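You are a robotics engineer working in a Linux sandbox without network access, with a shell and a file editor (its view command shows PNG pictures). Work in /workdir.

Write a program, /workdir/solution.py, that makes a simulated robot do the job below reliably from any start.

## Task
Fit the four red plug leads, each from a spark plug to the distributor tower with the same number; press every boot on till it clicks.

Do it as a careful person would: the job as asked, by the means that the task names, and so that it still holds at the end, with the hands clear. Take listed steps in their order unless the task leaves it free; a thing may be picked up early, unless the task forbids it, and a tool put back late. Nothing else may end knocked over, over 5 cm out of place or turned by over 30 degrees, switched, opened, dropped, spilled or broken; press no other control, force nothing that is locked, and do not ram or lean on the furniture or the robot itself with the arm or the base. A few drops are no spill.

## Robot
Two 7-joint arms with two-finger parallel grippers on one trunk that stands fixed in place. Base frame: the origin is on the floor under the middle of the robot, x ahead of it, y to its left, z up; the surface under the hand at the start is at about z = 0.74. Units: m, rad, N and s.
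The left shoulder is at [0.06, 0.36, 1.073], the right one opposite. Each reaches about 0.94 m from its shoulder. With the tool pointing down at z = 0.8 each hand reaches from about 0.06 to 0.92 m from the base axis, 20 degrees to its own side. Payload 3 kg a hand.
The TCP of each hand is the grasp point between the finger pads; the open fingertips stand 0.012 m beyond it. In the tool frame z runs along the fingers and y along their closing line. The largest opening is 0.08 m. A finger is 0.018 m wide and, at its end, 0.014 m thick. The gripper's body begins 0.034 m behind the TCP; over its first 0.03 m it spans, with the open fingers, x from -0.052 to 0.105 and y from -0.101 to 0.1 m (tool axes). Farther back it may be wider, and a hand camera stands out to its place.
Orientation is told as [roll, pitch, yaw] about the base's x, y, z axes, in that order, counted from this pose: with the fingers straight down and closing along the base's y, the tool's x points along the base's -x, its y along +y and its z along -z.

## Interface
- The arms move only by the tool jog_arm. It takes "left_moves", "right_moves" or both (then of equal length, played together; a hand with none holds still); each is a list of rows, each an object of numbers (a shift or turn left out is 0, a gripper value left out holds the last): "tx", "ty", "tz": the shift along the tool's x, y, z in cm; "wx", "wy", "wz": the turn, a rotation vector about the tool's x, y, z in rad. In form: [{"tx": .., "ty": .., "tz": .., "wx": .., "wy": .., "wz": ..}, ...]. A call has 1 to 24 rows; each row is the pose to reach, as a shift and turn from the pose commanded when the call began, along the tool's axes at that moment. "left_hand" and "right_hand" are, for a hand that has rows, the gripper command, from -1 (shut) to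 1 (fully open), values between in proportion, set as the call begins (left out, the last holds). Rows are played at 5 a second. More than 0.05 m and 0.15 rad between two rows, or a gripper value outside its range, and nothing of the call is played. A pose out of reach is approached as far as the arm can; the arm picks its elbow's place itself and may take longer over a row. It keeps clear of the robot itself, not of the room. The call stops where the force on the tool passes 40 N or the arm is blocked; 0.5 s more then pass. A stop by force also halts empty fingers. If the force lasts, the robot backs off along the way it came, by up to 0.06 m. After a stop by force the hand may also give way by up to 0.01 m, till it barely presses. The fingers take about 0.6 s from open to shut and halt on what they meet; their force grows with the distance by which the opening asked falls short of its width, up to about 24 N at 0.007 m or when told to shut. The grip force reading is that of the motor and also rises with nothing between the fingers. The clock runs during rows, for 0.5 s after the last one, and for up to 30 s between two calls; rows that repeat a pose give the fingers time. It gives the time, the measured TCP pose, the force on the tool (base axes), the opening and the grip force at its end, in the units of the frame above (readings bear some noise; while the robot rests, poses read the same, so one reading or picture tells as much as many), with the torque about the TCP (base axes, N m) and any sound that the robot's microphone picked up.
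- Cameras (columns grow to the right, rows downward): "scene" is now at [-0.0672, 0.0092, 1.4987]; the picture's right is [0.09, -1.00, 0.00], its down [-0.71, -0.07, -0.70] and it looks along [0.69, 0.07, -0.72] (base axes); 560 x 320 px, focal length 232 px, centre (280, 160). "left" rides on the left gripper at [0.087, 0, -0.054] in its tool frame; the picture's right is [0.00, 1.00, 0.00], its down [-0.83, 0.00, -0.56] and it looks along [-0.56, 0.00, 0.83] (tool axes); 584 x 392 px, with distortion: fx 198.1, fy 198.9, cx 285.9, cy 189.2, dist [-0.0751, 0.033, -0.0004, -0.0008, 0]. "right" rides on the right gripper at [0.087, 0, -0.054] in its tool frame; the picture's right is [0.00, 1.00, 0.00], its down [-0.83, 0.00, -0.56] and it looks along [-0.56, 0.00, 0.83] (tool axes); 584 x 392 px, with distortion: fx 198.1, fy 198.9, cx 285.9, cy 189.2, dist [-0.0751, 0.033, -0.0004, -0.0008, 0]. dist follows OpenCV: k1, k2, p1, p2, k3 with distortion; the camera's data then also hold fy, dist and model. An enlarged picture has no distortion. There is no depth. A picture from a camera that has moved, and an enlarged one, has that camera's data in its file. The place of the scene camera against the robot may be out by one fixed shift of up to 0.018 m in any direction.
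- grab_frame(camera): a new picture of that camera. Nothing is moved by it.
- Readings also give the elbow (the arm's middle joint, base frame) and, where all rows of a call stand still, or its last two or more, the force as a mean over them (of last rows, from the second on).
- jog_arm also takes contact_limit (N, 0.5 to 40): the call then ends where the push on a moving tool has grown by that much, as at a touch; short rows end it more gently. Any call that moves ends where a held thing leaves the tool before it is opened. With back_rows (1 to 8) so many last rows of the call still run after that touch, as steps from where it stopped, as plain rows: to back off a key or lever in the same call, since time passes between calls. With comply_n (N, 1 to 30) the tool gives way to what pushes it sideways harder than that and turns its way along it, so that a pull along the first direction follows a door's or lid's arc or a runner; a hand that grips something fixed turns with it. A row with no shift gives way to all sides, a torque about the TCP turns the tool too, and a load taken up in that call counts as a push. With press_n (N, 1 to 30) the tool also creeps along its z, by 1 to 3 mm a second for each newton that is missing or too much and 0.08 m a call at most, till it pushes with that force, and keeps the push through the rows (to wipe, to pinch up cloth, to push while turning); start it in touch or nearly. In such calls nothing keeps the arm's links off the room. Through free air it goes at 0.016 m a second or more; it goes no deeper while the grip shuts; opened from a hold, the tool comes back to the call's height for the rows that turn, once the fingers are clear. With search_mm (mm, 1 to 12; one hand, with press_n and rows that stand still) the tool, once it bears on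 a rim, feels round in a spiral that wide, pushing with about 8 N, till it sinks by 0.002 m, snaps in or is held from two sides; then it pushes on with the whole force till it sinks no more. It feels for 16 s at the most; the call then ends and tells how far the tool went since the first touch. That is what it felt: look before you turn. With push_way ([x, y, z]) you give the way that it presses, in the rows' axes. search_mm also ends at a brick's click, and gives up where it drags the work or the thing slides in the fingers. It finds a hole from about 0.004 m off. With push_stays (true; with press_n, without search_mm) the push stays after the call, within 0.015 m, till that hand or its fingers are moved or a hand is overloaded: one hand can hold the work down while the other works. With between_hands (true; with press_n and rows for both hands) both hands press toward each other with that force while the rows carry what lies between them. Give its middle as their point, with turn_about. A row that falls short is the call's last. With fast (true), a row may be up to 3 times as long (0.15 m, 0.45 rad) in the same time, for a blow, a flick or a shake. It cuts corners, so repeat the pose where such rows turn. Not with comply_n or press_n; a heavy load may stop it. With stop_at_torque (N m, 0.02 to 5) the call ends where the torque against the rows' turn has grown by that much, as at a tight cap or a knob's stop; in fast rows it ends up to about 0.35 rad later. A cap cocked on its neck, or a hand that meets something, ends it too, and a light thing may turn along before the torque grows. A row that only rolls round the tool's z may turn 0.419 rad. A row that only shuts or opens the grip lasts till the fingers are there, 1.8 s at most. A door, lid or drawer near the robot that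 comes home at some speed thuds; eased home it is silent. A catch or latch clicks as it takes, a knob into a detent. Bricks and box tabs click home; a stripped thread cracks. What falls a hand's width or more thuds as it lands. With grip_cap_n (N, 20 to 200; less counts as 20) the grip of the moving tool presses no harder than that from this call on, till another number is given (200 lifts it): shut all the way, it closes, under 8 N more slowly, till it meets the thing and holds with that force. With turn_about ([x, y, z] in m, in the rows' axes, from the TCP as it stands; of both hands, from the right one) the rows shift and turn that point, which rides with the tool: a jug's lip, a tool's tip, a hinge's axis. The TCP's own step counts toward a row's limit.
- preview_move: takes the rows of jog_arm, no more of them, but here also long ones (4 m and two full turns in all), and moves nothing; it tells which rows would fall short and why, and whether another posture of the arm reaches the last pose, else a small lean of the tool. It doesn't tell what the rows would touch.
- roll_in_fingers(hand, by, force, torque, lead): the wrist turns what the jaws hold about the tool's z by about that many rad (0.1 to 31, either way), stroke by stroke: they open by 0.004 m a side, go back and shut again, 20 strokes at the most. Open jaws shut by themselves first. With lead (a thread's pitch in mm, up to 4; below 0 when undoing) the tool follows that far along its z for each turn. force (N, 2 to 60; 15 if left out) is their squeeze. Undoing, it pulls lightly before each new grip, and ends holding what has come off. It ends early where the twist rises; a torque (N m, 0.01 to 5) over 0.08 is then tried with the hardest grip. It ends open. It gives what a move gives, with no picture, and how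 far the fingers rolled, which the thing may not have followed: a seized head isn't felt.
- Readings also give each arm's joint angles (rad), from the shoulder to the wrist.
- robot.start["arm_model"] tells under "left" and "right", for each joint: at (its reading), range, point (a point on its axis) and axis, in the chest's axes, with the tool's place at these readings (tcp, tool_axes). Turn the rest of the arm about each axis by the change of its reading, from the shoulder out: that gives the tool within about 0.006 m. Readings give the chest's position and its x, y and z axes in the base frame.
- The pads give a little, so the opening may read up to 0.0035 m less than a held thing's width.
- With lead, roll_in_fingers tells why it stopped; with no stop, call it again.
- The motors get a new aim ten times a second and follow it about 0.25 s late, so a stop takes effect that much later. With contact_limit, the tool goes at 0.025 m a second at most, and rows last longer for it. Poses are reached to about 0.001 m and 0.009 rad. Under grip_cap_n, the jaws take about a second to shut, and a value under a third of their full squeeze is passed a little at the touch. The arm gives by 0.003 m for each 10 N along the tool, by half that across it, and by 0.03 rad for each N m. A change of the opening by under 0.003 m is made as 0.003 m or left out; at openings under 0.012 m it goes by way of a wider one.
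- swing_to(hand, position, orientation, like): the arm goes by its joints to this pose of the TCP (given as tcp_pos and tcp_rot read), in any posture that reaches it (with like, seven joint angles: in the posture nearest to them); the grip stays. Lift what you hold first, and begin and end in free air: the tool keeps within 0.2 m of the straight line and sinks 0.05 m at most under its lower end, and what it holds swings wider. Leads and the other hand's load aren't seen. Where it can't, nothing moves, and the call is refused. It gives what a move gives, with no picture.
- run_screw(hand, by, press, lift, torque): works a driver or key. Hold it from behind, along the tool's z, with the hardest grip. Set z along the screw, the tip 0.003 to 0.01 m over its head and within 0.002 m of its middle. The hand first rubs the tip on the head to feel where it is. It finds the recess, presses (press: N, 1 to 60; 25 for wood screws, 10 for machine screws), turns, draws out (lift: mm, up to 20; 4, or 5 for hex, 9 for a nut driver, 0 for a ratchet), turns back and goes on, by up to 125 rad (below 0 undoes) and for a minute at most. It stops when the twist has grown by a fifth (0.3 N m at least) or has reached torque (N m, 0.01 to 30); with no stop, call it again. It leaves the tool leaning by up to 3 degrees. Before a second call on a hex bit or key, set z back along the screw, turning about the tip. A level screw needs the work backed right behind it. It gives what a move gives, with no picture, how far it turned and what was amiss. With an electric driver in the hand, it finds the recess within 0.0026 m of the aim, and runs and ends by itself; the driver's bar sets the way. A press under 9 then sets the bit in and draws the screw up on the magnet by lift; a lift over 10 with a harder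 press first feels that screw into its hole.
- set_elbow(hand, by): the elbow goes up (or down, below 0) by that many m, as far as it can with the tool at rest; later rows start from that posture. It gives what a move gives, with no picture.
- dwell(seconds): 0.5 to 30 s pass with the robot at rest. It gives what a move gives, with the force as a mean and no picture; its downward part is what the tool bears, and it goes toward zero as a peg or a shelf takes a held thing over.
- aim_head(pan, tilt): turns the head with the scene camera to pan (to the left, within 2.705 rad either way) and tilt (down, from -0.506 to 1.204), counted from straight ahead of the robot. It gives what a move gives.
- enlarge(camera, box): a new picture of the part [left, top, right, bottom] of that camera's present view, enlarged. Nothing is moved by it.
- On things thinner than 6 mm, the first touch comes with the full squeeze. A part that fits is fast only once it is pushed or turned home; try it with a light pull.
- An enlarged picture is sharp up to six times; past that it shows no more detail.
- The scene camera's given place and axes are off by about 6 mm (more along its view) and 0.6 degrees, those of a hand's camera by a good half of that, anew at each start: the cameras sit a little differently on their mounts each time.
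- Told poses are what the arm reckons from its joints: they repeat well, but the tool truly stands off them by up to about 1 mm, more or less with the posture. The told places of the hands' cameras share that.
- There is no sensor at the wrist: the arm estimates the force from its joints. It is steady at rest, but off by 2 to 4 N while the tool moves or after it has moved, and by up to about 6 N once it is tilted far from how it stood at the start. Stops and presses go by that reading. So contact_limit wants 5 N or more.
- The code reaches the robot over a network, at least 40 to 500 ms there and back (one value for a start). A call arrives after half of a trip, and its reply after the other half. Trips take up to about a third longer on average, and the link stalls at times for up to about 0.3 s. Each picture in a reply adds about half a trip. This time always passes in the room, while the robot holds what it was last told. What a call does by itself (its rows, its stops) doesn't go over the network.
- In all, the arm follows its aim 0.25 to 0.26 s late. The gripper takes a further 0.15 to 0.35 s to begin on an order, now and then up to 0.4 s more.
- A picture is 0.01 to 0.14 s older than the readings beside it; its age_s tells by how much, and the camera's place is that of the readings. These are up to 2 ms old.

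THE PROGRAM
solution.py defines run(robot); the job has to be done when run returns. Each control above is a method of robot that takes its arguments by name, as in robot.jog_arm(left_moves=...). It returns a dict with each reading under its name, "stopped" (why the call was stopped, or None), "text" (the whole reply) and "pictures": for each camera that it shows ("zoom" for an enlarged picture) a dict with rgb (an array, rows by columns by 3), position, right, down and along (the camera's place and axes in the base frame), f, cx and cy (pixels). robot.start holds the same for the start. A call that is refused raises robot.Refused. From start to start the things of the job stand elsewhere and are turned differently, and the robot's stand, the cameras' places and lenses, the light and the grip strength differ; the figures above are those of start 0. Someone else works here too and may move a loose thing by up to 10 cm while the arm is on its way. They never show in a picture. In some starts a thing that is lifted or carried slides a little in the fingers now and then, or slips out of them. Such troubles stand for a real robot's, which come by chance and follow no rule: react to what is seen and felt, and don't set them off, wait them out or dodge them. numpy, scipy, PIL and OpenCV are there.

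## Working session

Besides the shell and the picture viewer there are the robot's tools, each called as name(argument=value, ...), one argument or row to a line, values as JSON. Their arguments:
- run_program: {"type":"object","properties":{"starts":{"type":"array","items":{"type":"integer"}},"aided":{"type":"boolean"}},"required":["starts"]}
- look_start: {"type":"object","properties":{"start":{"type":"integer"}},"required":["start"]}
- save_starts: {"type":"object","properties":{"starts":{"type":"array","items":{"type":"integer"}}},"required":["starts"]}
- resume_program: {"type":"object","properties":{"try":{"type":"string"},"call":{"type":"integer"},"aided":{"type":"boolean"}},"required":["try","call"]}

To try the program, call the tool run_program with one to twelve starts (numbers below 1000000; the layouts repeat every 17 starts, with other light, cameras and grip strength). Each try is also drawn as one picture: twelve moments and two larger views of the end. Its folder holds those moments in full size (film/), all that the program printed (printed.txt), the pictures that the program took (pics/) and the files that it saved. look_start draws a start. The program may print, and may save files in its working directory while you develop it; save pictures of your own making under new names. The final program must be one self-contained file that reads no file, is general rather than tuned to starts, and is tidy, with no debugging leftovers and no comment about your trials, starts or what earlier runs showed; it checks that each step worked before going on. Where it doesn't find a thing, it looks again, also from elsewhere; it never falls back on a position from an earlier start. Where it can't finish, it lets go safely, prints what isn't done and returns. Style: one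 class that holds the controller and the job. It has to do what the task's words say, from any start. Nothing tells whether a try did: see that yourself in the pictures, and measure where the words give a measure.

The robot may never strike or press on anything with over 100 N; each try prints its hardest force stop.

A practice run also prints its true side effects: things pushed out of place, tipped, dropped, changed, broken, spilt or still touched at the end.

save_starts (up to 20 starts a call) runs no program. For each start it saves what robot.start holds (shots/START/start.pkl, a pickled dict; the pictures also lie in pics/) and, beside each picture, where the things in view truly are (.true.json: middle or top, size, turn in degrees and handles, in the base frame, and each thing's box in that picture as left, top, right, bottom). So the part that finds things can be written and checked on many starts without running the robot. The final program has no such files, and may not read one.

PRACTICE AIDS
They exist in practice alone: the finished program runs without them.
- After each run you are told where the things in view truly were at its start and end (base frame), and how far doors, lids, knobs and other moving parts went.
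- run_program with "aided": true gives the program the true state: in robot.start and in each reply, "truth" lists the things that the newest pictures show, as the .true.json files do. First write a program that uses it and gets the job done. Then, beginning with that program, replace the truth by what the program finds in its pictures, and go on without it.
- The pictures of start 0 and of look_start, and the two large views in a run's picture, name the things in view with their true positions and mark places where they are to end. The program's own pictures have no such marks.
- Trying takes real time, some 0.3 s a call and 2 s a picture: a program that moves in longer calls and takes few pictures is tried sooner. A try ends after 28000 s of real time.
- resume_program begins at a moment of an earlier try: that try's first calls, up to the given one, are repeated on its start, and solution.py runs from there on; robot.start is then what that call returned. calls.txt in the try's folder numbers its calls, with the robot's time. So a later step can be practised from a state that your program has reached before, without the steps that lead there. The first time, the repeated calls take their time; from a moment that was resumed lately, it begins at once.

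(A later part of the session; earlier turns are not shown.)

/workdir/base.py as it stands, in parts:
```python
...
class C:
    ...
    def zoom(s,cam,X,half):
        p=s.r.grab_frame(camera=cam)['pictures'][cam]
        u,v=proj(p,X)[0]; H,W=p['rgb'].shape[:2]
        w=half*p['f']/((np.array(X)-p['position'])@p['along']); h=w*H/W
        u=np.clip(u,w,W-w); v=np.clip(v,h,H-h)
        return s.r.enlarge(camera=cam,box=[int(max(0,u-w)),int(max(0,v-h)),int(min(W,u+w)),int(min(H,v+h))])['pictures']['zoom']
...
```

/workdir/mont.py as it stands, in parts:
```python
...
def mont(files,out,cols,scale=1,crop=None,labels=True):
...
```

run_program(
  starts=[188,189,190,191,192,193,194,195,196,197,198,199],
  aided=false,
)

```text
start 188: the program ran to its end; ended at 378 s after 214 calls; force stops 0; side effects: none; picture: runs/046_start188/film.png
truly, at the start (base frame, m): plug lead middle [0.501, -0.019, 0.745]; lead boot middle [0.52, 0.167, 0.749], turned -5.0 degrees; lead boot middle [0.482, -0.205, 0.749], turned 173.0 degrees; plug lead middle [0.614, 0.057, 0.745]; lead boot middle [0.643, 0.241, 0.749], turned -5.0 degrees; lead boot middle [0.582, -0.127, 0.749], turned 171.0 degrees; plug lead middle [0.603, -0.039, 0.748]; lead boot middle [0.573, 0.144, 0.749], turned 12.0 degrees; lead boot middle [0.602, -0.226, 0.749], turned 177.0 degrees; plug lead middle [0.667, 0.037, 0.745]; lead boot middle [0.726, 0.215, 0.749], turned -22.0 degrees; lead boot middle [0.627, -0.145, 0.749], turned 170.0 degrees; red tape gun middle [0.652, 0.374, 0.769], turned 10.0 degrees; sold label middle [0.858, 0.31, 0.815], turned -90.0 degrees; caliper pad middle [0.617, -0.545, 0.78], turned -90.0 degrees; caliper pad middle [0.665, -0.545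, 0.78], turned -90.0 degrees
truly, at the end (base frame, m): plug lead middle [0.773, -0.031, 0.959]; lead boot middle [0.734, 0.003, 0.863], turned -82.0 degrees; lead boot middle [0.813, -0.058, 0.856], turned -96.0 degrees; plug lead middle [0.752, -0.01, 0.957]; lead boot middle [0.813, 0.018, 0.856], turned -90.0 degrees; lead boot middle [0.688, -0.043, 0.863], turned -102.0 degrees; plug lead middle [0.778, -0.085, 0.957]; lead boot middle [0.734, -0.043, 0.863], turned 66.0 degrees; lead boot middle [0.814, -0.134, 0.857], turned -167.0 degrees; plug lead middle [0.756, 0.048, 0.955]; lead boot middle [0.813, 0.094, 0.856], turned -74.0 degrees; lead boot middle [0.688, 0.004, 0.863], turned 149.0 degrees; red tape gun middle [0.652, 0.374, 0.769], turned 10.0 degrees; sold label middle [0.858, 0.31, 0.815], turned -90.0 degrees; caliper pad middle [0.665, -0.545, 0.78], turned -90.0 degrees; caliper pad middle [0.617, -0.545, 0.78], turned -90.0 degrees
truly, parts that move: shipping carton right wall turns from 90 (shut) to 0 (open) degrees: 2 at the start, 2 to 2 on the way, 2 at the end; shipping carton right top flap turns from 90 (shut) to 0 (open) degrees: -0 at the start, -0 to -0 on the way, -0 at the end
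All four leads are fitted.

start 189: the program ran to its end; ended at 364 s after 212 calls; force stops 0; side effects: none; picture: runs/046_start189/film.png
truly, at the start (base frame, m): plug lead middle [0.509, 0.016, 0.745]; lead boot middle [0.533, 0.202, 0.749], turned -7.0 degrees; lead boot middle [0.485, -0.169, 0.749], turned 172.0 degrees; plug lead middle [0.56, -0.052, 0.745]; lead boot middle [0.569, 0.135, 0.749], turned -2.0 degrees; lead boot middle [0.551, -0.239, 0.749], turned 176.0 degrees; plug lead middle [0.611, -0.024, 0.745]; lead boot middle [0.611, 0.163, 0.749], turned 0.0 degrees; lead boot middle [0.611, -0.211, 0.749], turned 179.0 degrees; plug lead middle [0.696, 0.024, 0.749]; lead boot middle [0.711, 0.21, 0.75], turned 176.0 degrees; lead boot middle [0.701, -0.163, 0.749], turned 3.0 degrees; red tape gun middle [0.652, 0.374, 0.769], turned 10.0 degrees; sold label middle [0.858, 0.31, 0.815], turned -90.0 degrees; label feeder middle [0.884, 0.31, 0.777], turned -90.0 degrees; caliper pad middle [0.617, -0.545, 0.78], turned -90.0 degrees
truly, at the end (base frame, m): plug lead middle [0.774, -0.031, 0.959]; lead boot middle [0.734, 0.003, 0.863], turned -68.0 degrees; lead boot middle [0.813, -0.058, 0.856], turned -122.0 degrees; plug lead middle [0.776, -0.084, 0.957]; lead boot middle [0.734, -0.043, 0.863], turned 27.0 degrees; lead boot middle [0.813, -0.134, 0.856], turned -103.0 degrees; plug lead middle [0.753, -0.009, 0.957]; lead boot middle [0.813, 0.018, 0.856], turned -75.0 degrees; lead boot middle [0.688, -0.043, 0.863], turned -110.0 degrees; plug lead middle [0.746, 0.053, 0.955]; lead boot middle [0.813, 0.095, 0.856], turned 167.0 degrees; lead boot middle [0.688, 0.003, 0.863], turned -66.0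 degrees; red tape gun middle [0.652, 0.374, 0.769], turned 10.0 degrees; sold label middle [0.858, 0.31, 0.815], turned -90.0 degrees; caliper pad middle [0.665, -0.545, 0.78], turned -90.0 degrees; caliper pad middle [0.617, -0.545, 0.78], turned -90.0 degrees
truly, parts that move: shipping carton right wall turns from 90 (shut) to 0 (open) degrees: 2 at the start, 2 to 2 on the way, 2 at the end
All four leads are fitted.

start 190: the program ran to its end; ended at 394 s after 220 calls; force stops 0; side effects: none; picture: runs/046_start190/film.png
truly, at the start (base frame, m): plug lead middle [0.459, -0.035, 0.745]; lead boot middle [0.435, 0.15, 0.749], turned 8.0 degrees; lead boot middle [0.482, -0.221, 0.749], turned -174.0 degrees; plug lead middle [0.515, -0.057, 0.745]; lead boot middle [0.508, 0.13, 0.749], turned 2.0 degrees; lead boot middle [0.521, -0.244, 0.749], turned -179.0 degrees; plug lead middle [0.561, -0.074, 0.745]; lead boot middle [0.561, 0.113, 0.749], turned 0.0 degrees; lead boot middle [0.561, -0.261, 0.749], turned 179.0 degrees; plug lead middle [0.616, -0.047, 0.745]; lead boot middle [0.619, 0.14, 0.749], turned -1.0 degrees; lead boot middle [0.612, -0.234, 0.749], turned 178.0 degrees; sold label middle [0.808, 0.26, 0.815], turned -90.0 degrees; red tape gun middle [0.602, 0.324, 0.769], turned 10.0 degrees; label feeder middle [0.834, 0.26, 0.777], turned -90.0 degrees; shipping carton right top flap middle [0.673, 0.525, 0.745], turned to -0.0 degrees (shut 90.0, open 0.0)
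truly, at the end (base frame, m): plug lead middle [0.724, -0.08, 0.959]; lead boot middle [0.684, -0.046, 0.863], turned -73.0 degrees; lead boot middle [0.763, -0.108, 0.856], turned -111.0 degrees; plug lead middle [0.726, -0.135, 0.958]; lead boot middle [0.684, -0.093, 0.863], turned 10.0 degrees; lead boot middle [0.763, -0.184, 0.856], turned -105.0 degrees; plug lead middle [0.703, -0.058, 0.957]; lead boot middle [0.763, -0.031, 0.856], turned -78.0 degrees; lead boot middle [0.638, -0.093, 0.863], turned -108.0 degrees; plug lead middle [0.707, -0.002, 0.954]; lead boot middle [0.763, 0.045, 0.856], turned -57.0 degrees; lead boot middle [0.638, -0.047, 0.863], turned 153.0 degrees; red tape gun middle [0.602, 0.324, 0.769], turned 10.0 degrees; sold label middle [0.808, 0.26, 0.815], turned -90.0 degrees; caliper pad middle [0.615, -0.595, 0.78], turned -90.0 degrees; caliper pad middle [0.567, -0.595, 0.78], turned -90.0 degrees
truly, parts that move: shipping carton right top flap turns from 90 (shut) to 0 (open) degrees: -0 at the start, -0 to -0 on the way, -0 at the end; shipping carton right wall turns from 90 (shut) to 0 (open) degrees: 2 at the start, 2 to 2 on the way, 2 at the end; shipping carton right bottom flap turns from 90 (shut) to 0 (open) degrees: -0 at the start, -0 to -0 on the way, -0 at the end
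All four leads are fitted.

start 191: the program ran to its end; ended at 379 s after 232 calls; force stops 0; side effects: none; picture: runs/046_start191/film.png
truly, at the start (base frame, m): plug lead middle [0.516, -0.112, 0.745]; lead boot middle [0.524, 0.075, 0.749], turned -2.0 degrees; lead boot middle [0.507, -0.299, 0.749], turned 177.0 degrees; plug lead middle [0.587, -0.05, 0.745]; lead boot middle [0.598, 0.136, 0.749], turned -3.0 degrees; lead boot middle [0.575, -0.237, 0.749], turned 176.0 degrees; plug lead middle [0.695, -0.067, 0.749]; lead boot middle [0.705, 0.119, 0.75], turned 178.0 degrees; lead boot middle [0.698, -0.255, 0.749], turned 1.0 degrees; plug lead middle [0.647, -0.129, 0.745]; lead boot middle [0.657, 0.058, 0.749], turned -3.0 degrees; lead boot middle [0.636, -0.316, 0.749], turned 176.0 degrees; red tape gun middle [0.652, 0.274, 0.769], turned 10.0 degrees; sold label middle [0.858, 0.21, 0.815], turned -90.0 degrees
truly, at the end (base frame, m): plug lead middle [0.773, -0.132, 0.959]; lead boot middle [0.734, -0.097, 0.863], turned -74.0 degrees; lead boot middle [0.813, -0.158, 0.857], turned -104.0 degrees; plug lead middle [0.776, -0.185, 0.957]; lead boot middle [0.734, -0.143, 0.863], turned 7.0 degrees; lead boot middle [0.813, -0.234, 0.856], turned -106.0 degrees; plug lead middle [0.748, -0.047, 0.955]; lead boot middle [0.813, -0.005, 0.856], turned 167.0 degrees; lead boot middle [0.688, -0.097, 0.863], turned -77.0 degrees; plug lead middle [0.754, -0.109, 0.957]; lead boot middle [0.813, -0.082, 0.856], turned -67.0 degrees; lead boot middle [0.688, -0.143, 0.863], turned -119.0 degrees; red tape gun middle [0.652, 0.274, 0.769], turned 10.0 degrees; sold label middle [0.858, 0.21, 0.815], turned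 -90.0 degrees; caliper pad middle [0.665, -0.645, 0.78], turned -90.0 degrees; caliper pad middle [0.617, -0.645, 0.78], turned -90.0 degrees
truly, parts that move: shipping carton right wall turns from 90 (shut) to 0 (open) degrees: 2 at the start, 2 to 2 on the way, 2 at the end
Setback: the free boot of the lead does not stand as it should.
Setback: the free boot of the lead does not stand as it should.
All four leads are fitted.

start 192: the program ran to its end; ended at 510 s after 238 calls; force stops 0; side effects: none; picture: runs/046_start192/film.png
truly, at the start (base frame, m): plug lead middle [0.533, -0.005, 0.745]; lead boot middle [0.534, 0.182, 0.749], turned 0.0 degrees; lead boot middle [0.531, -0.192, 0.749], turned 179.0 degrees; plug lead middle [0.574, -0.012, 0.745]; lead boot middle [0.574, 0.175, 0.749], turned 0.0 degrees; lead boot middle [0.574, -0.199, 0.749], turned 179.0 degrees; plug lead middle [0.611, -0.024, 0.745]; lead boot middle [0.611, 0.163, 0.749], turned 0.0 degrees; lead boot middle [0.611, -0.211, 0.749], turned 179.0 degrees; plug lead middle [0.662, 0.015, 0.745]; lead boot middle [0.69, 0.2, 0.749], turned -12.0 degrees; lead boot middle [0.65, -0.172, 0.749], turned 178.0 degrees; caliper pad middle [0.617, -0.545, 0.78], turned -90.0 degrees; caliper pad middle [0.665, -0.545, 0.78], turned -90.0 degrees; pad shim middle [0.715, -0.545, 0.786], turned -90.0 degrees; red tape gun middle [0.652, 0.374, 0.769], turned 10.0 degrees
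truly, at the end (base frame, m): plug lead middle [0.774, -0.03, 0.959]; lead boot middle [0.734, 0.004, 0.863], turned -68.0 degrees; lead boot middle [0.813, -0.058, 0.856], turned -105.0 degrees; plug lead middle [0.753, -0.009, 0.957]; lead boot middle [0.813, 0.018, 0.856], turned -72.0 degrees; lead boot middle [0.688, -0.043, 0.863], turned -113.0 degrees; plug lead middle [0.757, 0.047, 0.954]; lead boot middle [0.813, 0.094, 0.856], turned -66.0 degrees; lead boot middle [0.688, 0.003, 0.863], turned 150.0 degrees; plug lead middle [0.777, -0.084, 0.958]; lead boot middle [0.734, -0.043, 0.864], turned 23.0 degrees; lead boot middle [0.813, -0.134, 0.857], turned -120.0 degrees; red tape gun middle [0.652, 0.374, 0.769], turned 10.0 degrees; sold label middle [0.858, 0.31, 0.815], turned -90.0 degrees; caliper pad middle [0.665, -0.545, 0.78], turned -90.0 degrees; caliper pad middle [0.617, -0.545, 0.78], turned -90.0 degrees
truly, parts that move: shipping carton right top flap turns from 90 (shut) to 0 (open) degrees: -0 at the start, -0 to -0 on the way, -0 at the end; shipping carton right wall turns from 90 (shut) to 0 (open) degrees: 2 at the start, 2 to 2 on the way, 2 at the end; shipping carton right bottom flap turns from 90 (shut) to 0 (open) degrees: -0 at the start, -0 to -0 on the way, -0 at the end
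Setback: the labels on the engine could not be read.
Setback: the free boot of the lead does not stand as it should.
All four leads are fitted.

start 193: the program ran to its end; ended at 360 s after 218 calls; force stops 0; side effects: none; picture: runs/046_start193/film.png
truly, at the start (base frame, m): plug lead middle [0.449, 0.073, 0.745]; lead boot middle [0.434, 0.26, 0.749], turned 5.0 degrees; lead boot middle [0.463, -0.113, 0.749], turned -176.0 degrees; plug lead middle [0.577, 0.143, 0.745]; lead boot middle [0.516, 0.32, 0.749], turned 19.0 degrees; lead boot middle [0.638, -0.034, 0.749], turned -163.0 degrees; plug lead middle [0.557, 0.066, 0.745]; lead boot middle [0.56, 0.253, 0.75], turned -29.0 degrees; lead boot middle [0.558, -0.121, 0.749], turned -180.0 degrees; plug lead middle [0.671, 0.154, 0.75]; lead boot middle [0.645, 0.338, 0.75], turned 6.0 degrees; lead boot middle [0.67, -0.033, 0.75], turned 179.0 degrees; caliper pad middle [0.567, -0.445, 0.78], turned -90.0 degrees; caliper pad middle [0.615, -0.445, 0.78], turned -90.0 degrees; pad shim middle [0.665, -0.445, 0.786], turned -90.0 degrees; pad shim middle [0.707, -0.445, 0.786], turned -90.0 degrees
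truly, at the end (base frame, m): plug lead middle [0.723, 0.069, 0.959]; lead boot middle [0.684, 0.104, 0.863], turned -75.0 degrees; lead boot middle [0.763, 0.042, 0.856], turned -107.0 degrees; plug lead middle [0.702, 0.091, 0.958]; lead boot middle [0.763, 0.119, 0.857], turned -81.0 degrees; lead boot middle [0.638, 0.057, 0.864], turned -115.0 degrees; plug lead middle [0.726, 0.016, 0.957]; lead boot middle [0.684, 0.057, 0.863], turned 20.0 degrees; lead boot middle [0.763, -0.034, 0.856], turned -104.0 degrees; plug lead middle [0.7, 0.151, 0.954]; lead boot middle [0.763, 0.195, 0.856], turned 74.0 degrees; lead boot middle [0.638, 0.103, 0.863], turned 16.0 degrees; red tape gun middle [0.602, 0.474, 0.769], turned 10.0 degrees; sold label middle [0.808, 0.41, 0.815], turned -90.0 degrees; caliper pad middle [0.615, -0.445, 0.78], turned -90.0 degrees; caliper pad middle [0.567, -0.445, 0.78], turned -90.0 degrees
truly, parts that move: shipping carton right wall turns from 90 (shut) to 0 (open) degrees: 2 at the start, 2 to 2 on the way, 2 at the end
Setback: the free boot of the lead does not stand as it should.
All four leads are fitted.

start 194: the program ran to its end; ended at 309 s after 193 calls; force stops 0; side effects: none; picture: runs/046_start194/film.png
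truly, at the start (base frame, m): plug lead middle [0.462, -0.001, 0.745]; lead boot middle [0.439, 0.184, 0.749], turned 7.0 degrees; lead boot middle [0.484, -0.187, 0.749], turned -174.0 degrees; plug lead middle [0.509, 0.067, 0.745]; lead boot middle [0.513, 0.254, 0.749], turned -1.0 degrees; lead boot middle [0.505, -0.12, 0.749], turned 178.0 degrees; plug lead middle [0.602, 0.024, 0.745]; lead boot middle [0.557, 0.205, 0.749], turned 11.0 degrees; lead boot middle [0.661, -0.153, 0.749], turned -161.0 degrees; plug lead middle [0.614, 0.078, 0.748]; lead boot middle [0.617, 0.265, 0.749], turned 0.0 degrees; lead boot middle [0.589, -0.107, 0.749], turned 171.0 degrees; caliper pad middle [0.615, -0.495, 0.78], turned -90.0 degrees; caliper pad middle [0.567, -0.495, 0.78], turned -90.0 degrees; pad shim middle [0.665, -0.495, 0.786], turned -90.0 degrees; red tape gun middle [0.602, 0.424, 0.769], turned 10.0 degrees
truly, at the end (base frame, m): plug lead middle [0.722, 0.018, 0.959]; lead boot middle [0.684, 0.054, 0.863], turned -75.0 degrees; lead boot middle [0.763, -0.008, 0.856], turned -108.0 degrees; plug lead middle [0.725, -0.034, 0.957]; lead boot middle [0.684, 0.007, 0.863], turned 19.0 degrees; lead boot middle [0.763, -0.084, 0.856], turned -103.0 degrees; plug lead middle [0.703, 0.041, 0.957]; lead boot middle [0.763, 0.069, 0.856], turned -72.0 degrees; lead boot middle [0.638, 0.007, 0.863], turned -127.0 degrees; plug lead middle [0.707, 0.096, 0.954]; lead boot middle [0.763, 0.144, 0.856], turned -66.0 degrees; lead boot middle [0.638, 0.053, 0.863], turned 149.0 degrees; red tape gun middle [0.602, 0.424, 0.769], turned 10.0 degrees; sold label middle [0.808, 0.36, 0.815], turned -90.0 degrees; caliper pad middle [0.615, -0.495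, 0.78], turned -90.0 degrees; caliper pad middle [0.567, -0.495, 0.78], turned -90.0 degrees
truly, parts that move: shipping carton right wall turns from 90 (shut) to 0 (open) degrees: 2 at the start, 2 to 2 on the way, 2 at the end; shipping carton right bottom flap turns from 90 (shut) to 0 (open) degrees: -0 at the start, -0 to -0 on the way, -0 at the end
All four leads are fitted.

start 195: the program ran to its end; ended at 393 s after 226 calls; force stops 0; side effects: none; picture: runs/046_start195/film.png
truly, at the start (base frame, m): plug lead middle [0.498, 0.038, 0.745]; lead boot middle [0.5, 0.225, 0.749], turned 0.0 degrees; lead boot middle [0.496, -0.149, 0.749], turned 178.0 degrees; plug lead middle [0.553, 0.012, 0.745]; lead boot middle [0.541, 0.198, 0.749], turned 4.0 degrees; lead boot middle [0.565, -0.175, 0.749], turned -177.0 degrees; plug lead middle [0.602, -0.059, 0.745]; lead boot middle [0.606, 0.128, 0.749], turned -1.0 degrees; lead boot middle [0.597, -0.246, 0.749], turned 178.0 degrees; plug lead middle [0.695, -0.015, 0.751]; lead boot middle [0.723, 0.17, 0.749], turned 171.0 degrees; lead boot middle [0.69, -0.202, 0.75], turned -1.0 degrees; red tape gun middle [0.652, 0.374, 0.769], turned 10.0 degrees; caliper pad middle [0.617, -0.545, 0.78], turned -90.0 degrees
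truly, at the end (base frame, m): plug lead middle [0.774, -0.03, 0.959]; lead boot middle [0.734, 0.003, 0.863], turned -74.0 degrees; lead boot middle [0.813, -0.058, 0.856], turned -103.0 degrees; plug lead middle [0.776, -0.085, 0.958]; lead boot middle [0.734, -0.043, 0.864], turned 13.0 degrees; lead boot middle [0.813, -0.135, 0.857], turned -108.0 degrees; plug lead middle [0.752, -0.009, 0.957]; lead boot middle [0.813, 0.018, 0.856], turned -77.0 degrees; lead boot middle [0.688, -0.043, 0.863], turned -110.0 degrees; plug lead middle [0.747, 0.053, 0.955]; lead boot middle [0.813, 0.094, 0.856], turned 157.0 degrees; lead boot middle [0.688, 0.003, 0.863], turned -77.0 degrees; red tape gun middle [0.652, 0.374, 0.769], turned 10.0 degrees; sold label middle [0.858, 0.31, 0.815], turned -90.0 degrees; caliper pad middle [0.665, -0.545, 0.78], turned -90.0 degrees; caliper pad middle [0.617, -0.545, 0.78], turned -90.0 degrees
truly, parts that move: shipping carton right wall turns from 90 (shut) to 0 (open) degrees: 2 at the start, 2 to 2 on the way, 2 at the end; shipping carton right top flap turns from 90 (shut) to 0 (open) degrees: -0 at the start, -0 to -0 on the way, -0 at the end
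Setback: the free boot of the lead does not stand as it should.
Setback: the free boot of the lead does not stand as it should.
All four leads are fitted.

start 196: the program ran to its end; ended at 410 s after 226 calls; force stops 0; side effects: none; picture: runs/046_start196/film.png
truly, at the start (base frame, m): plug lead middle [0.459, -0.04, 0.745]; lead boot middle [0.433, 0.145, 0.749], turned 8.0 degrees; lead boot middle [0.485, -0.226, 0.749], turned -173.0 degrees; plug lead middle [0.52, -0.078, 0.745]; lead boot middle [0.515, 0.109, 0.749], turned 2.0 degrees; lead boot middle [0.524, -0.265, 0.749], turned -179.0 degrees; plug lead middle [0.628, 0.017, 0.748]; lead boot middle [0.628, 0.204, 0.749], turned 1.0 degrees; lead boot middle [0.617, -0.17, 0.75], turned -176.0 degrees; plug lead middle [0.68, -0.004, 0.75]; lead boot middle [0.665, 0.182, 0.749], turned 4.0 degrees; lead boot middle [0.681, -0.191, 0.75], turned -179.0 degrees; sold label middle [0.808, 0.26, 0.815], turned -90.0 degrees; red tape gun middle [0.602, 0.324, 0.769], turned 10.0 degrees; label feeder middle [0.834, 0.26, 0.777], turned -90.0 degrees; caliper pad middle [0.567, -0.595, 0.78], turned -90.0 degrees
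truly, at the end (base frame, m): plug lead middle [0.723, -0.082, 0.959]; lead boot middle [0.684, -0.046, 0.863], turned -87.0 degrees; lead boot middle [0.763, -0.108, 0.856], turned -94.0 degrees; plug lead middle [0.726, -0.135, 0.958]; lead boot middle [0.684, -0.093, 0.864], turned 2.0 degrees; lead boot middle [0.763, -0.184, 0.857], turned -98.0 degrees; plug lead middle [0.704, -0.061, 0.957]; lead boot middle [0.763, -0.032, 0.856], turned -65.0 degrees; lead boot middle [0.638, -0.093, 0.864], turned -127.0 degrees; plug lead middle [0.708, -0.003, 0.955]; lead boot middle [0.763, 0.044, 0.857], turned -14.0 degrees; lead boot middle [0.638, -0.047, 0.864], turned 114.0 degrees; red tape gun middle [0.602, 0.324, 0.769], turned 10.0 degrees; sold label middle [0.808, 0.26, 0.815], turned -90.0 degrees; caliper pad middle [0.615, -0.595, 0.78], turned -90.0 degrees; caliper pad middle [0.567, -0.595, 0.78], turned -90.0 degrees
truly, parts that move: shipping carton right wall turns from 90 (shut) to 0 (open) degrees: 2 at the start, 2 to 2 on the way, 2 at the end; shipping carton right bottom flap turns from 90 (shut) to 0 (open) degrees: -0 at the start, -0 to -0 on the way, -0 at the end; shipping carton right top flap turns from 90 (shut) to 0 (open) degrees: -0 at the start, -0 to -0 on the way, -0 at the end
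All four leads are fitted.

start 197: the program ran to its end; ended at 402 s after 202 calls; force stops 0; side effects: none; picture: runs/046_start197/film.png
truly, at the start (base frame, m): plug lead middle [0.47, 0.087, 0.745]; lead boot middle [0.475, 0.274, 0.749], turned -1.0 degrees; lead boot middle [0.463, -0.1, 0.749], turned 177.0 degrees; plug lead middle [0.518, 0.013, 0.745]; lead boot middle [0.523, 0.2, 0.749], turned -1.0 degrees; lead boot middle [0.512, -0.174, 0.749], turned 177.0 degrees; plug lead middle [0.561, 0.026, 0.745]; lead boot middle [0.561, 0.213, 0.749], turned 0.0 degrees; lead boot middle [0.561, -0.161, 0.749], turned 179.0 degrees; plug lead middle [0.603, 0.006, 0.745]; lead boot middle [0.613, 0.193, 0.751], turned -154.0 degrees; lead boot middle [0.587, -0.18, 0.751], turned -38.0 degrees; red tape gun middle [0.602, 0.424, 0.769], turned 10.0 degrees; sold label middle [0.808, 0.36, 0.815], turned -90.0 degrees; caliper pad middle [0.567, -0.495, 0.78], turned -90.0 degrees; caliper pad middle [0.615, -0.495, 0.78], turned -90.0 degrees
truly, at the end (base frame, m): plug lead middle [0.723, 0.019, 0.959]; lead boot middle [0.684, 0.053, 0.864], turned -80.0 degrees; lead boot middle [0.763, -0.008, 0.856], turned -99.0 degrees; plug lead middle [0.726, -0.034, 0.958]; lead boot middle [0.684, 0.007, 0.864], turned 13.0 degrees; lead boot middle [0.763, -0.084, 0.856], turned -100.0 degrees; plug lead middle [0.703, 0.04, 0.957]; lead boot middle [0.763, 0.068, 0.856], turned -83.0 degrees; lead boot middle [0.638, 0.007, 0.863], turned -108.0 degrees; plug lead middle [0.695, 0.103, 0.955]; lead boot middle [0.763, 0.144, 0.856], turned 122.0 degrees; lead boot middle [0.638, 0.053, 0.863], turned -21.0 degrees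; red tape gun middle [0.602, 0.424, 0.769], turned 10.0 degrees; sold label middle [0.808, 0.36, 0.815], turned -90.0 degrees; caliper pad middle [0.615, -0.495, 0.78], turned -90.0 degrees; caliper pad middle [0.567, -0.495, 0.78], turned -90.0 degrees
truly, parts that move: shipping carton right wall turns from 90 (shut) to 0 (open) degrees: 2 at the start, 2 to 2 on the way, 2 at the end
Setback: the free boot of the lead does not stand as it should.
All four leads are fitted.

start 198: the program ran to its end; ended at 447 s after 253 calls; force stops 0; side effects: none; picture: runs/046_start198/film.png
truly, at the start (base frame, m): plug lead middle [0.504, -0.148, 0.745]; lead boot middle [0.488, 0.038, 0.749], turned 5.0 degrees; lead boot middle [0.519, -0.335, 0.749], turned -176.0 degrees; plug lead middle [0.567, -0.099, 0.745]; lead boot middle [0.572, 0.088, 0.749], turned -1.0 degrees; lead boot middle [0.562, -0.286, 0.749], turned 178.0 degrees; plug lead middle [0.69, -0.136, 0.748]; lead boot middle [0.69, 0.051, 0.75], turned -173.0 degrees; lead boot middle [0.693, -0.323, 0.749], turned -1.0 degrees; plug lead middle [0.693, -0.072, 0.751]; lead boot middle [0.728, 0.111, 0.749], turned 171.0 degrees; lead boot middle [0.667, -0.258, 0.749], turned -9.0 degrees; red tape gun middle [0.652, 0.274, 0.769], turned 10.0 degrees; sold label middle [0.858, 0.21, 0.815], turned -90.0 degrees
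truly, at the end (base frame, m): plug lead middle [0.773, -0.129, 0.959]; lead boot middle [0.734, -0.096, 0.863], turned -77.0 degrees; lead boot middle [0.813, -0.158, 0.856], turned -104.0 degrees; plug lead middle [0.776, -0.184, 0.957]; lead boot middle [0.734, -0.143, 0.863], turned 30.0 degrees; lead boot middle [0.813, -0.234, 0.856], turned -104.0 degrees; plug lead middle [0.757, -0.055, 0.955]; lead boot middle [0.813, -0.006, 0.856], turned -69.0 degrees; lead boot middle [0.688, -0.097, 0.864], turned 152.0 degrees; plug lead middle [0.744, -0.109, 0.956]; lead boot middle [0.813, -0.082, 0.856], turned 163.0 degrees; lead boot middle [0.688, -0.143, 0.864], turned 9.0 degrees; red tape gun middle [0.652, 0.274, 0.769], turned 10.0 degrees; sold label middle [0.858, 0.21, 0.815], turned -90.0 degrees; caliper pad middle [0.665, -0.645, 0.78], turned -90.0 degrees; caliper pad middle [0.617, -0.645, 0.78], turned -90.0 degrees
truly, parts that move: shipping carton right wall turns from 90 (shut) to 0 (open) degrees: 2 at the start, 2 to 2 on the way, 2 at the end; shipping carton right bottom flap turns from 90 (shut) to 0 (open) degrees: -0 at the start, -0 to -0 on the way, -0 at the end; shipping carton right top flap turns from 90 (shut) to 0 (open) degrees: -0 at the start, -0 to -0 on the way, -0 at the end
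Setback: the free boot of the lead does not stand as it should.
Setback: the free boot of the lead does not stand as it should.
Setback: the free boot of the lead does not stand as it should.
All four leads are fitted.

start 199: the program ran to its end; ended at 354 s after 209 calls; force stops 0; side effects: none; picture: runs/046_start199/film.png
truly, at the start (base frame, m): plug lead middle [0.512, -0.029, 0.748]; lead boot middle [0.486, 0.154, 0.75], turned 14.0 degrees; lead boot middle [0.512, -0.216, 0.75], turned -179.0 degrees; plug lead middle [0.516, 0.041, 0.748]; lead boot middle [0.493, 0.226, 0.749], turned 3.0 degrees; lead boot middle [0.554, -0.143, 0.749], turned -165.0 degrees; plug lead middle [0.593, -0.06, 0.745]; lead boot middle [0.606, 0.127, 0.749], turned -3.0 degrees; lead boot middle [0.58, -0.246, 0.749], turned 175.0 degrees; plug lead middle [0.654, 0.034, 0.745]; lead boot middle [0.643, 0.22, 0.749], turned 4.0 degrees; lead boot middle [0.664, -0.153, 0.749], turned -178.0 degrees; red tape gun middle [0.652, 0.374, 0.769], turned 10.0 degrees; sold label middle [0.858, 0.31, 0.815], turned -90.0 degrees; caliper pad middle [0.617, -0.545, 0.78], turned -90.0 degrees; caliper pad middle [0.665, -0.545, 0.78], turned -90.0 degrees
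truly, at the end (base frame, m): plug lead middle [0.775, -0.027, 0.958]; lead boot middle [0.734, 0.004, 0.863], turned 4.0 degrees; lead boot middle [0.813, -0.058, 0.857], turned 166.0 degrees; plug lead middle [0.774, -0.092, 0.958]; lead boot middle [0.734, -0.043, 0.863], turned -67.0 degrees; lead boot middle [0.813, -0.134, 0.856], turned -14.0 degrees; plug lead middle [0.753, -0.009, 0.958]; lead boot middle [0.813, 0.019, 0.856], turned -81.0 degrees; lead boot middle [0.688, -0.043, 0.863], turned -104.0 degrees; plug lead middle [0.756, 0.047, 0.954]; lead boot middle [0.813, 0.095, 0.857], turned -76.0 degrees; lead boot middle [0.688, 0.003, 0.863], turned 152.0 degrees; red tape gun middle [0.652, 0.374, 0.769], turned 10.0 degrees; sold label middle [0.858, 0.31, 0.815], turned -90.0 degrees; caliper pad middle [0.665, -0.545, 0.78], turned -90.0 degrees; caliper pad middle [0.617, -0.545, 0.78], turned -90.0 degrees
truly, parts that move: shipping carton right wall turns from 90 (shut) to 0 (open) degrees: 2 at the start, 2 to 2 on the way, 2 at the end; shipping carton right top flap turns from 90 (shut) to 0 (open) degrees: -0 at the start, -0 to -0 on the way, -0 at the end
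Setback: the free boot of the lead does not stand as it should.
Setback: the free boot of the lead does not stand as it should.
All four leads are fitted.
```

```bash
cd /workdir; head -75 runs/046_start192/calls.txt | tr '\n' ';'; echo; ls runs/046_start192/pics | grep png | head -30 | tr '\n' ' '; cat lib.py mont.py t_glyph.py
```

```text
1 0.4 s enlarge;2 1.2 s enlarge;3 5.3 s jog_arm;4 9.3 s swing_to;5 12.6 s jog_arm;6 13.2 s enlarge;7 18.1 s jog_arm;8 18.7 s enlarge;9 22.8 s jog_arm;10 25.5 s swing_to;11 28.7 s jog_arm;12 29.3 s enlarge;13 33.3 s jog_arm;14 33.8 s enlarge;15 37.2 s jog_arm;16 41.7 s jog_arm;17 42.2 s enlarge;18 47.5 s jog_arm;19 48.0 s enlarge;20 51.5 s jog_arm;21 55.2 s jog_arm;22 55.8 s enlarge;23 60.9 s jog_arm;24 61.4 s enlarge;25 64.8 s jog_arm;26 67.8 s jog_arm;27 68.3 s enlarge;28 72.2 s jog_arm;29 72.8 s enlarge;30 76.7 s jog_arm;31 79.8 s jog_arm;32 80.2 s enlarge;33 83.6 s jog_arm;34 84.1 s enlarge;35 85.2 s enlarge;36 86.0 s enlarge;37 90.0 s jog_arm;38 93.7 s jog_arm;39 94.2 s enlarge;40 98.4 s jog_arm;41 98.8 s enlarge;42 102.2 s jog_arm;43 105.5 s jog_arm;44 106.0 s enlarge;45 110.3 s jog_arm;46 110.8 s enlarge;47 114.3 s jog_arm;48 114.9 s enlarge;49 120.5 s jog_arm;50 121.1 s enlarge;51 123.3 s jog_arm;52 125.7 s jog_arm;53 127.4 s jog_arm;54 131.9 s jog_arm;55 132.3 s enlarge;56 136.3 s jog_arm;57 141.4 s dwell;58 144.5 s jog_arm;59 147.1 s dwell;60 147.7 s enlarge;61 150.8 s jog_arm;62 151.3 s enlarge;63 154.2 s jog_arm;64 156.7 s jog_arm;65 159.1 s jog_arm;66 163.0 s jog_arm;67 163.6 s enlarge;68 164.7 s enlarge;69 166.2 s preview_move;70 166.9 s preview_move;71 170.5 s jog_arm;72 173.0 s jog_arm;73 173.5 s enlarge;74 175.5 s jog_arm;75 177.3 s jog_arm;
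000_left.png 000_right.png 000_scene.png 001_zoom.png 002_zoom.png 008_zoom.png 011_zoom.png 016_zoom.png 019_zoom.png 023_zoom.png 026_zoom.png 030_zoom.png 033_zoom.png 037_zoom.png 039_zoom.png 043_zoom.png 046_zoom.png 047_zoom.png 048_zoom.png 052_zoom.png 055_zoom.png 059_zoom.png 061_zoom.png 064_zoom.png 067_zoom.png 073_zoom.png 080_zoom.png 082_zoom.png 089_zoom.png 090_zoom.png import types
S=types.ModuleType('S'); exec(open('/workdir/src/head.py').read()+open('/workdir/src/vision.py').read()+open('/workdir/src/job.py').read(),vars(S))
import sys,cv2,numpy as np
def mont(files,out,cols,scale=1,crop=None,labels=True):
    ims=[]
    for f in files:
        im=cv2.imread(f) if isinstance(f,str) else f
        if crop: im=im[crop[1]:crop[3],crop[0]:crop[2]]
        im=cv2.resize(im,None,fx=scale,fy=scale,interpolation=cv2.INTER_CUBIC if scale>1 else cv2.INTER_AREA)
        if labels and isinstance(f,str): cv2.putText(im,f[-28:],(3,12),0,0.45,(0,255,255),1)
        ims.append(im)
    h=max(i.shape[0] for i in ims);w=max(i.shape[1] for i in ims)
    rows=(len(ims)+cols-1)//cols
    M=np.zeros((rows*h,cols*w,3),np.uint8)
    for k,i in enumerate(ims):
        M[k//cols*h:k//cols*h+i.shape[0],k%cols*w:k%cols*w+i.shape[1]]=i
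    cv2.imwrite(out,M)
from devlib import *
exec(open('src/head.py').read()); exec(open('src/vision.py').read())
import builtins
acc={k:[] for k in range(4)}
oc=np.corrcoef
for st,D in ((2,[.71,-.02]),(6,[.66,.08]),(12,[.71,-.02])):
    fs=sorted(glob.glob(f'runs/008_start{st}/pics/*zoom.png'))
    for k in (1,6):
        p=load(fs[k]); P=np.r_[D,CAP_TOP]
        c,s=max((find_label(p,cast(p,project(p,P),P[2]+dz),0,.0132,CAP_CELLS,.015) for dz in np.arange(-.015,.016,.005)),key=lambda a:a[1])
        L=[(c+np.r_[o,0],.0132,n) for o,n in zip(CAP_CELLS,(2,3,0,1))]+[(find_label(p,c+PLUG_LABELS[i],0,.022,np.zeros((1,2)),.012)[0],.022,i) for i in range(4)]
        for m,sz,n in L:
            GLYPHS=['0'*53+'1']
            np.corrcoef=lambda a,b:(acc[n].append(a),oc(a,b))[1]
            read_digit(p,m,0,sz)
np.corrcoef=oc
G=[np.mean(acc[n],0) for n in range(4)]
for n in range(4):
    print('"'+' '.join(''.join(str(int(round(9*v))) for v in r) for r in G[n].reshape(9,6))+'",')
    print(np.min([[oc(a,g)[0,1] for g in G] for a in acc[n]],0),np.max([[oc(a,g)[0,1] for g in G] for a in acc[n]],0))
# boot profile from close pictures
for f,m,o in (('runs/005_start0/pics/009_zoom.png',[.436,.199,.7495],98),('runs/005_start0/pics/005_zoom.png',[.436,.199,.7495],98),('runs/002_start0/pics/011_zoom.png',[.544,-.174,.7495],-92)):
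    p=load(f); B=spot_boots(p,[0],lambda X:np.ones(len(X),bool)); print([(b.mouth,round(b.score,2)) for b in B])
    out=level(float(o)); b=min(B,key=lambda b:np.linalg.norm(b.mouth-m)) if B else Item(mouth=np.array(m)+.024*out,out=out)
    for L in (.034,.035,.036,.037,.038):
      for r in (.0045,.005,.0055):
        S=Item(**vars(BOOT)); S.profile=np.array([[0,.0095],[L,.0095],[.048,r]])
        q=refine_boot([p],b.mouth,b.out,shape=S)
        P,T,I=outline(p,q.mouth,-q.out,S.profile,S.spans,True); fo,n,w=find_edges(p,P,T,I,.001,True); e=np.sum((project(p,P)-fo)*n,1)[w>.5]
        if np.std(e)<.00012: print(L,r,q.mouth,round(dip_of(q.out),1),round(q.share,2),round(np.std(e)*1000,3))
```

```bash
cd /workdir && python3 -c "
from mont import mont
import glob
fs=sorted(glob.glob('runs/046_start192/pics/*zoom.png'))[:19]
mont(fs[:10],'v/s192a.png',3,0.8); mont(fs[10:],'v/s192b.png',3,0.8)
"; cat devlib.py; cat t_eng.py; cat runs/046_start192/pics/008_zoom.json
```

```text
import numpy as np, cv2, json, glob, pickle
from types import SimpleNamespace as Item
from scipy.spatial.transform import Rotation
np.set_printoptions(precision=4,suppress=True,linewidth=200)
def load(f):
    p=json.load(open(f.replace('.png','.json')))
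    rgb=cv2.imread(f.replace('.json','.png'))[:,:,::-1].astype(np.float32)
    A=np.column_stack([p['right'],p['down'],p['along']]); u,_,v=np.linalg.svd(A)
    return Item(rgb=rgb,smooth=cv2.GaussianBlur(rgb,(0,0),0.8),origin=np.array(p['position']),axes=u@v,f=p['f'],centre=np.array([p['cx'],p['cy']]))
def overlay(p,end,axis,shape,G,half=45,scale=4,centre=None):
    c=G['project'](p,end+axis*0.024 if centre is None else centre); x0,y0=int(c[0]-half),int(c[1]-half)
    im=cv2.warpAffine(p.rgb[:,:,::-1].astype(np.uint8),np.array([[scale,0,-(x0-.5)*scale-.5],[0,scale,-(y0-.5)*scale-.5]],float),(int(2*half*scale),)*2,flags=cv2.INTER_CUBIC)
    im=(255*(im/255.)**0.6).astype(np.uint8)
    pts=G['project'](p,G['outline'](p,end,axis,shape)[0])
    for q in (pts-[x0,y0])*scale: cv2.circle(im,tuple(np.round(q-.5).astype(int)),1,(0,255,0),-1)
    return im
from lib import S
import numpy as np,pickle,json,cv2,glob,sys
from PIL import Image
d='runs/035_start132'
st=pickle.load(open(d+'/state014.pkl','rb'))
j=S.LeadFitter.__new__(S.LeadFitter); vars(j).update(st)
def load(f,cam):
    D=json.load(open(f[:-4]+'.json')); D['rgb']=np.array(Image.open(f).convert('RGB')); return S.corrected(S.picture(D),j.errors[cam])
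z=sorted(glob.glob(d+'/pics/*_zoom.png'))
def box(im,p,lo,hi,c,k):
    P=np.array([[x,y,zz] for x in (lo[0],hi[0]) for y in (lo[1],hi[1]) for zz in (lo[2],hi[2])])
    q=S.project(p,j.at(P))*k
    for a in range(8):
        for b in range(a):
            if bin(a^b).count('1')==1: cv2.line(im,tuple(q[a].round().astype(int).tolist()),tuple(q[b].round().astype(int).tolist()),c,1)
out=[]
for f,cam in zip(z[2:6],('left','left','right','right')):
    p=load(f,cam); k=1.4; im=cv2.resize(p.rgb.astype(np.uint8),None,fx=k,fy=k,interpolation=cv2.INTER_CUBIC)
    box(im,p,[.075,-.16,-.0815],[.175,.16,-.0175],(0,255,0),k)
    box(im,p,[.06,-.18,-.0935],[.19,.18,-.0815],(0,120,255),k)
    out.append(im)
Image.fromarray(np.vstack([np.hstack(out[:2]),np.hstack(out[2:])])).save('v/a.png')
{"position": [0.6029, -0.0155, 1.0315], "right": [0.1069, 0.9943, 0.0016], "down": [0.6495, -0.071, 0.7571], "along": [0.7528, -0.0799, -0.6534], "f": 294.5, "cx": 292.5, "cy": 278.0, "age_s": 0.111}
```

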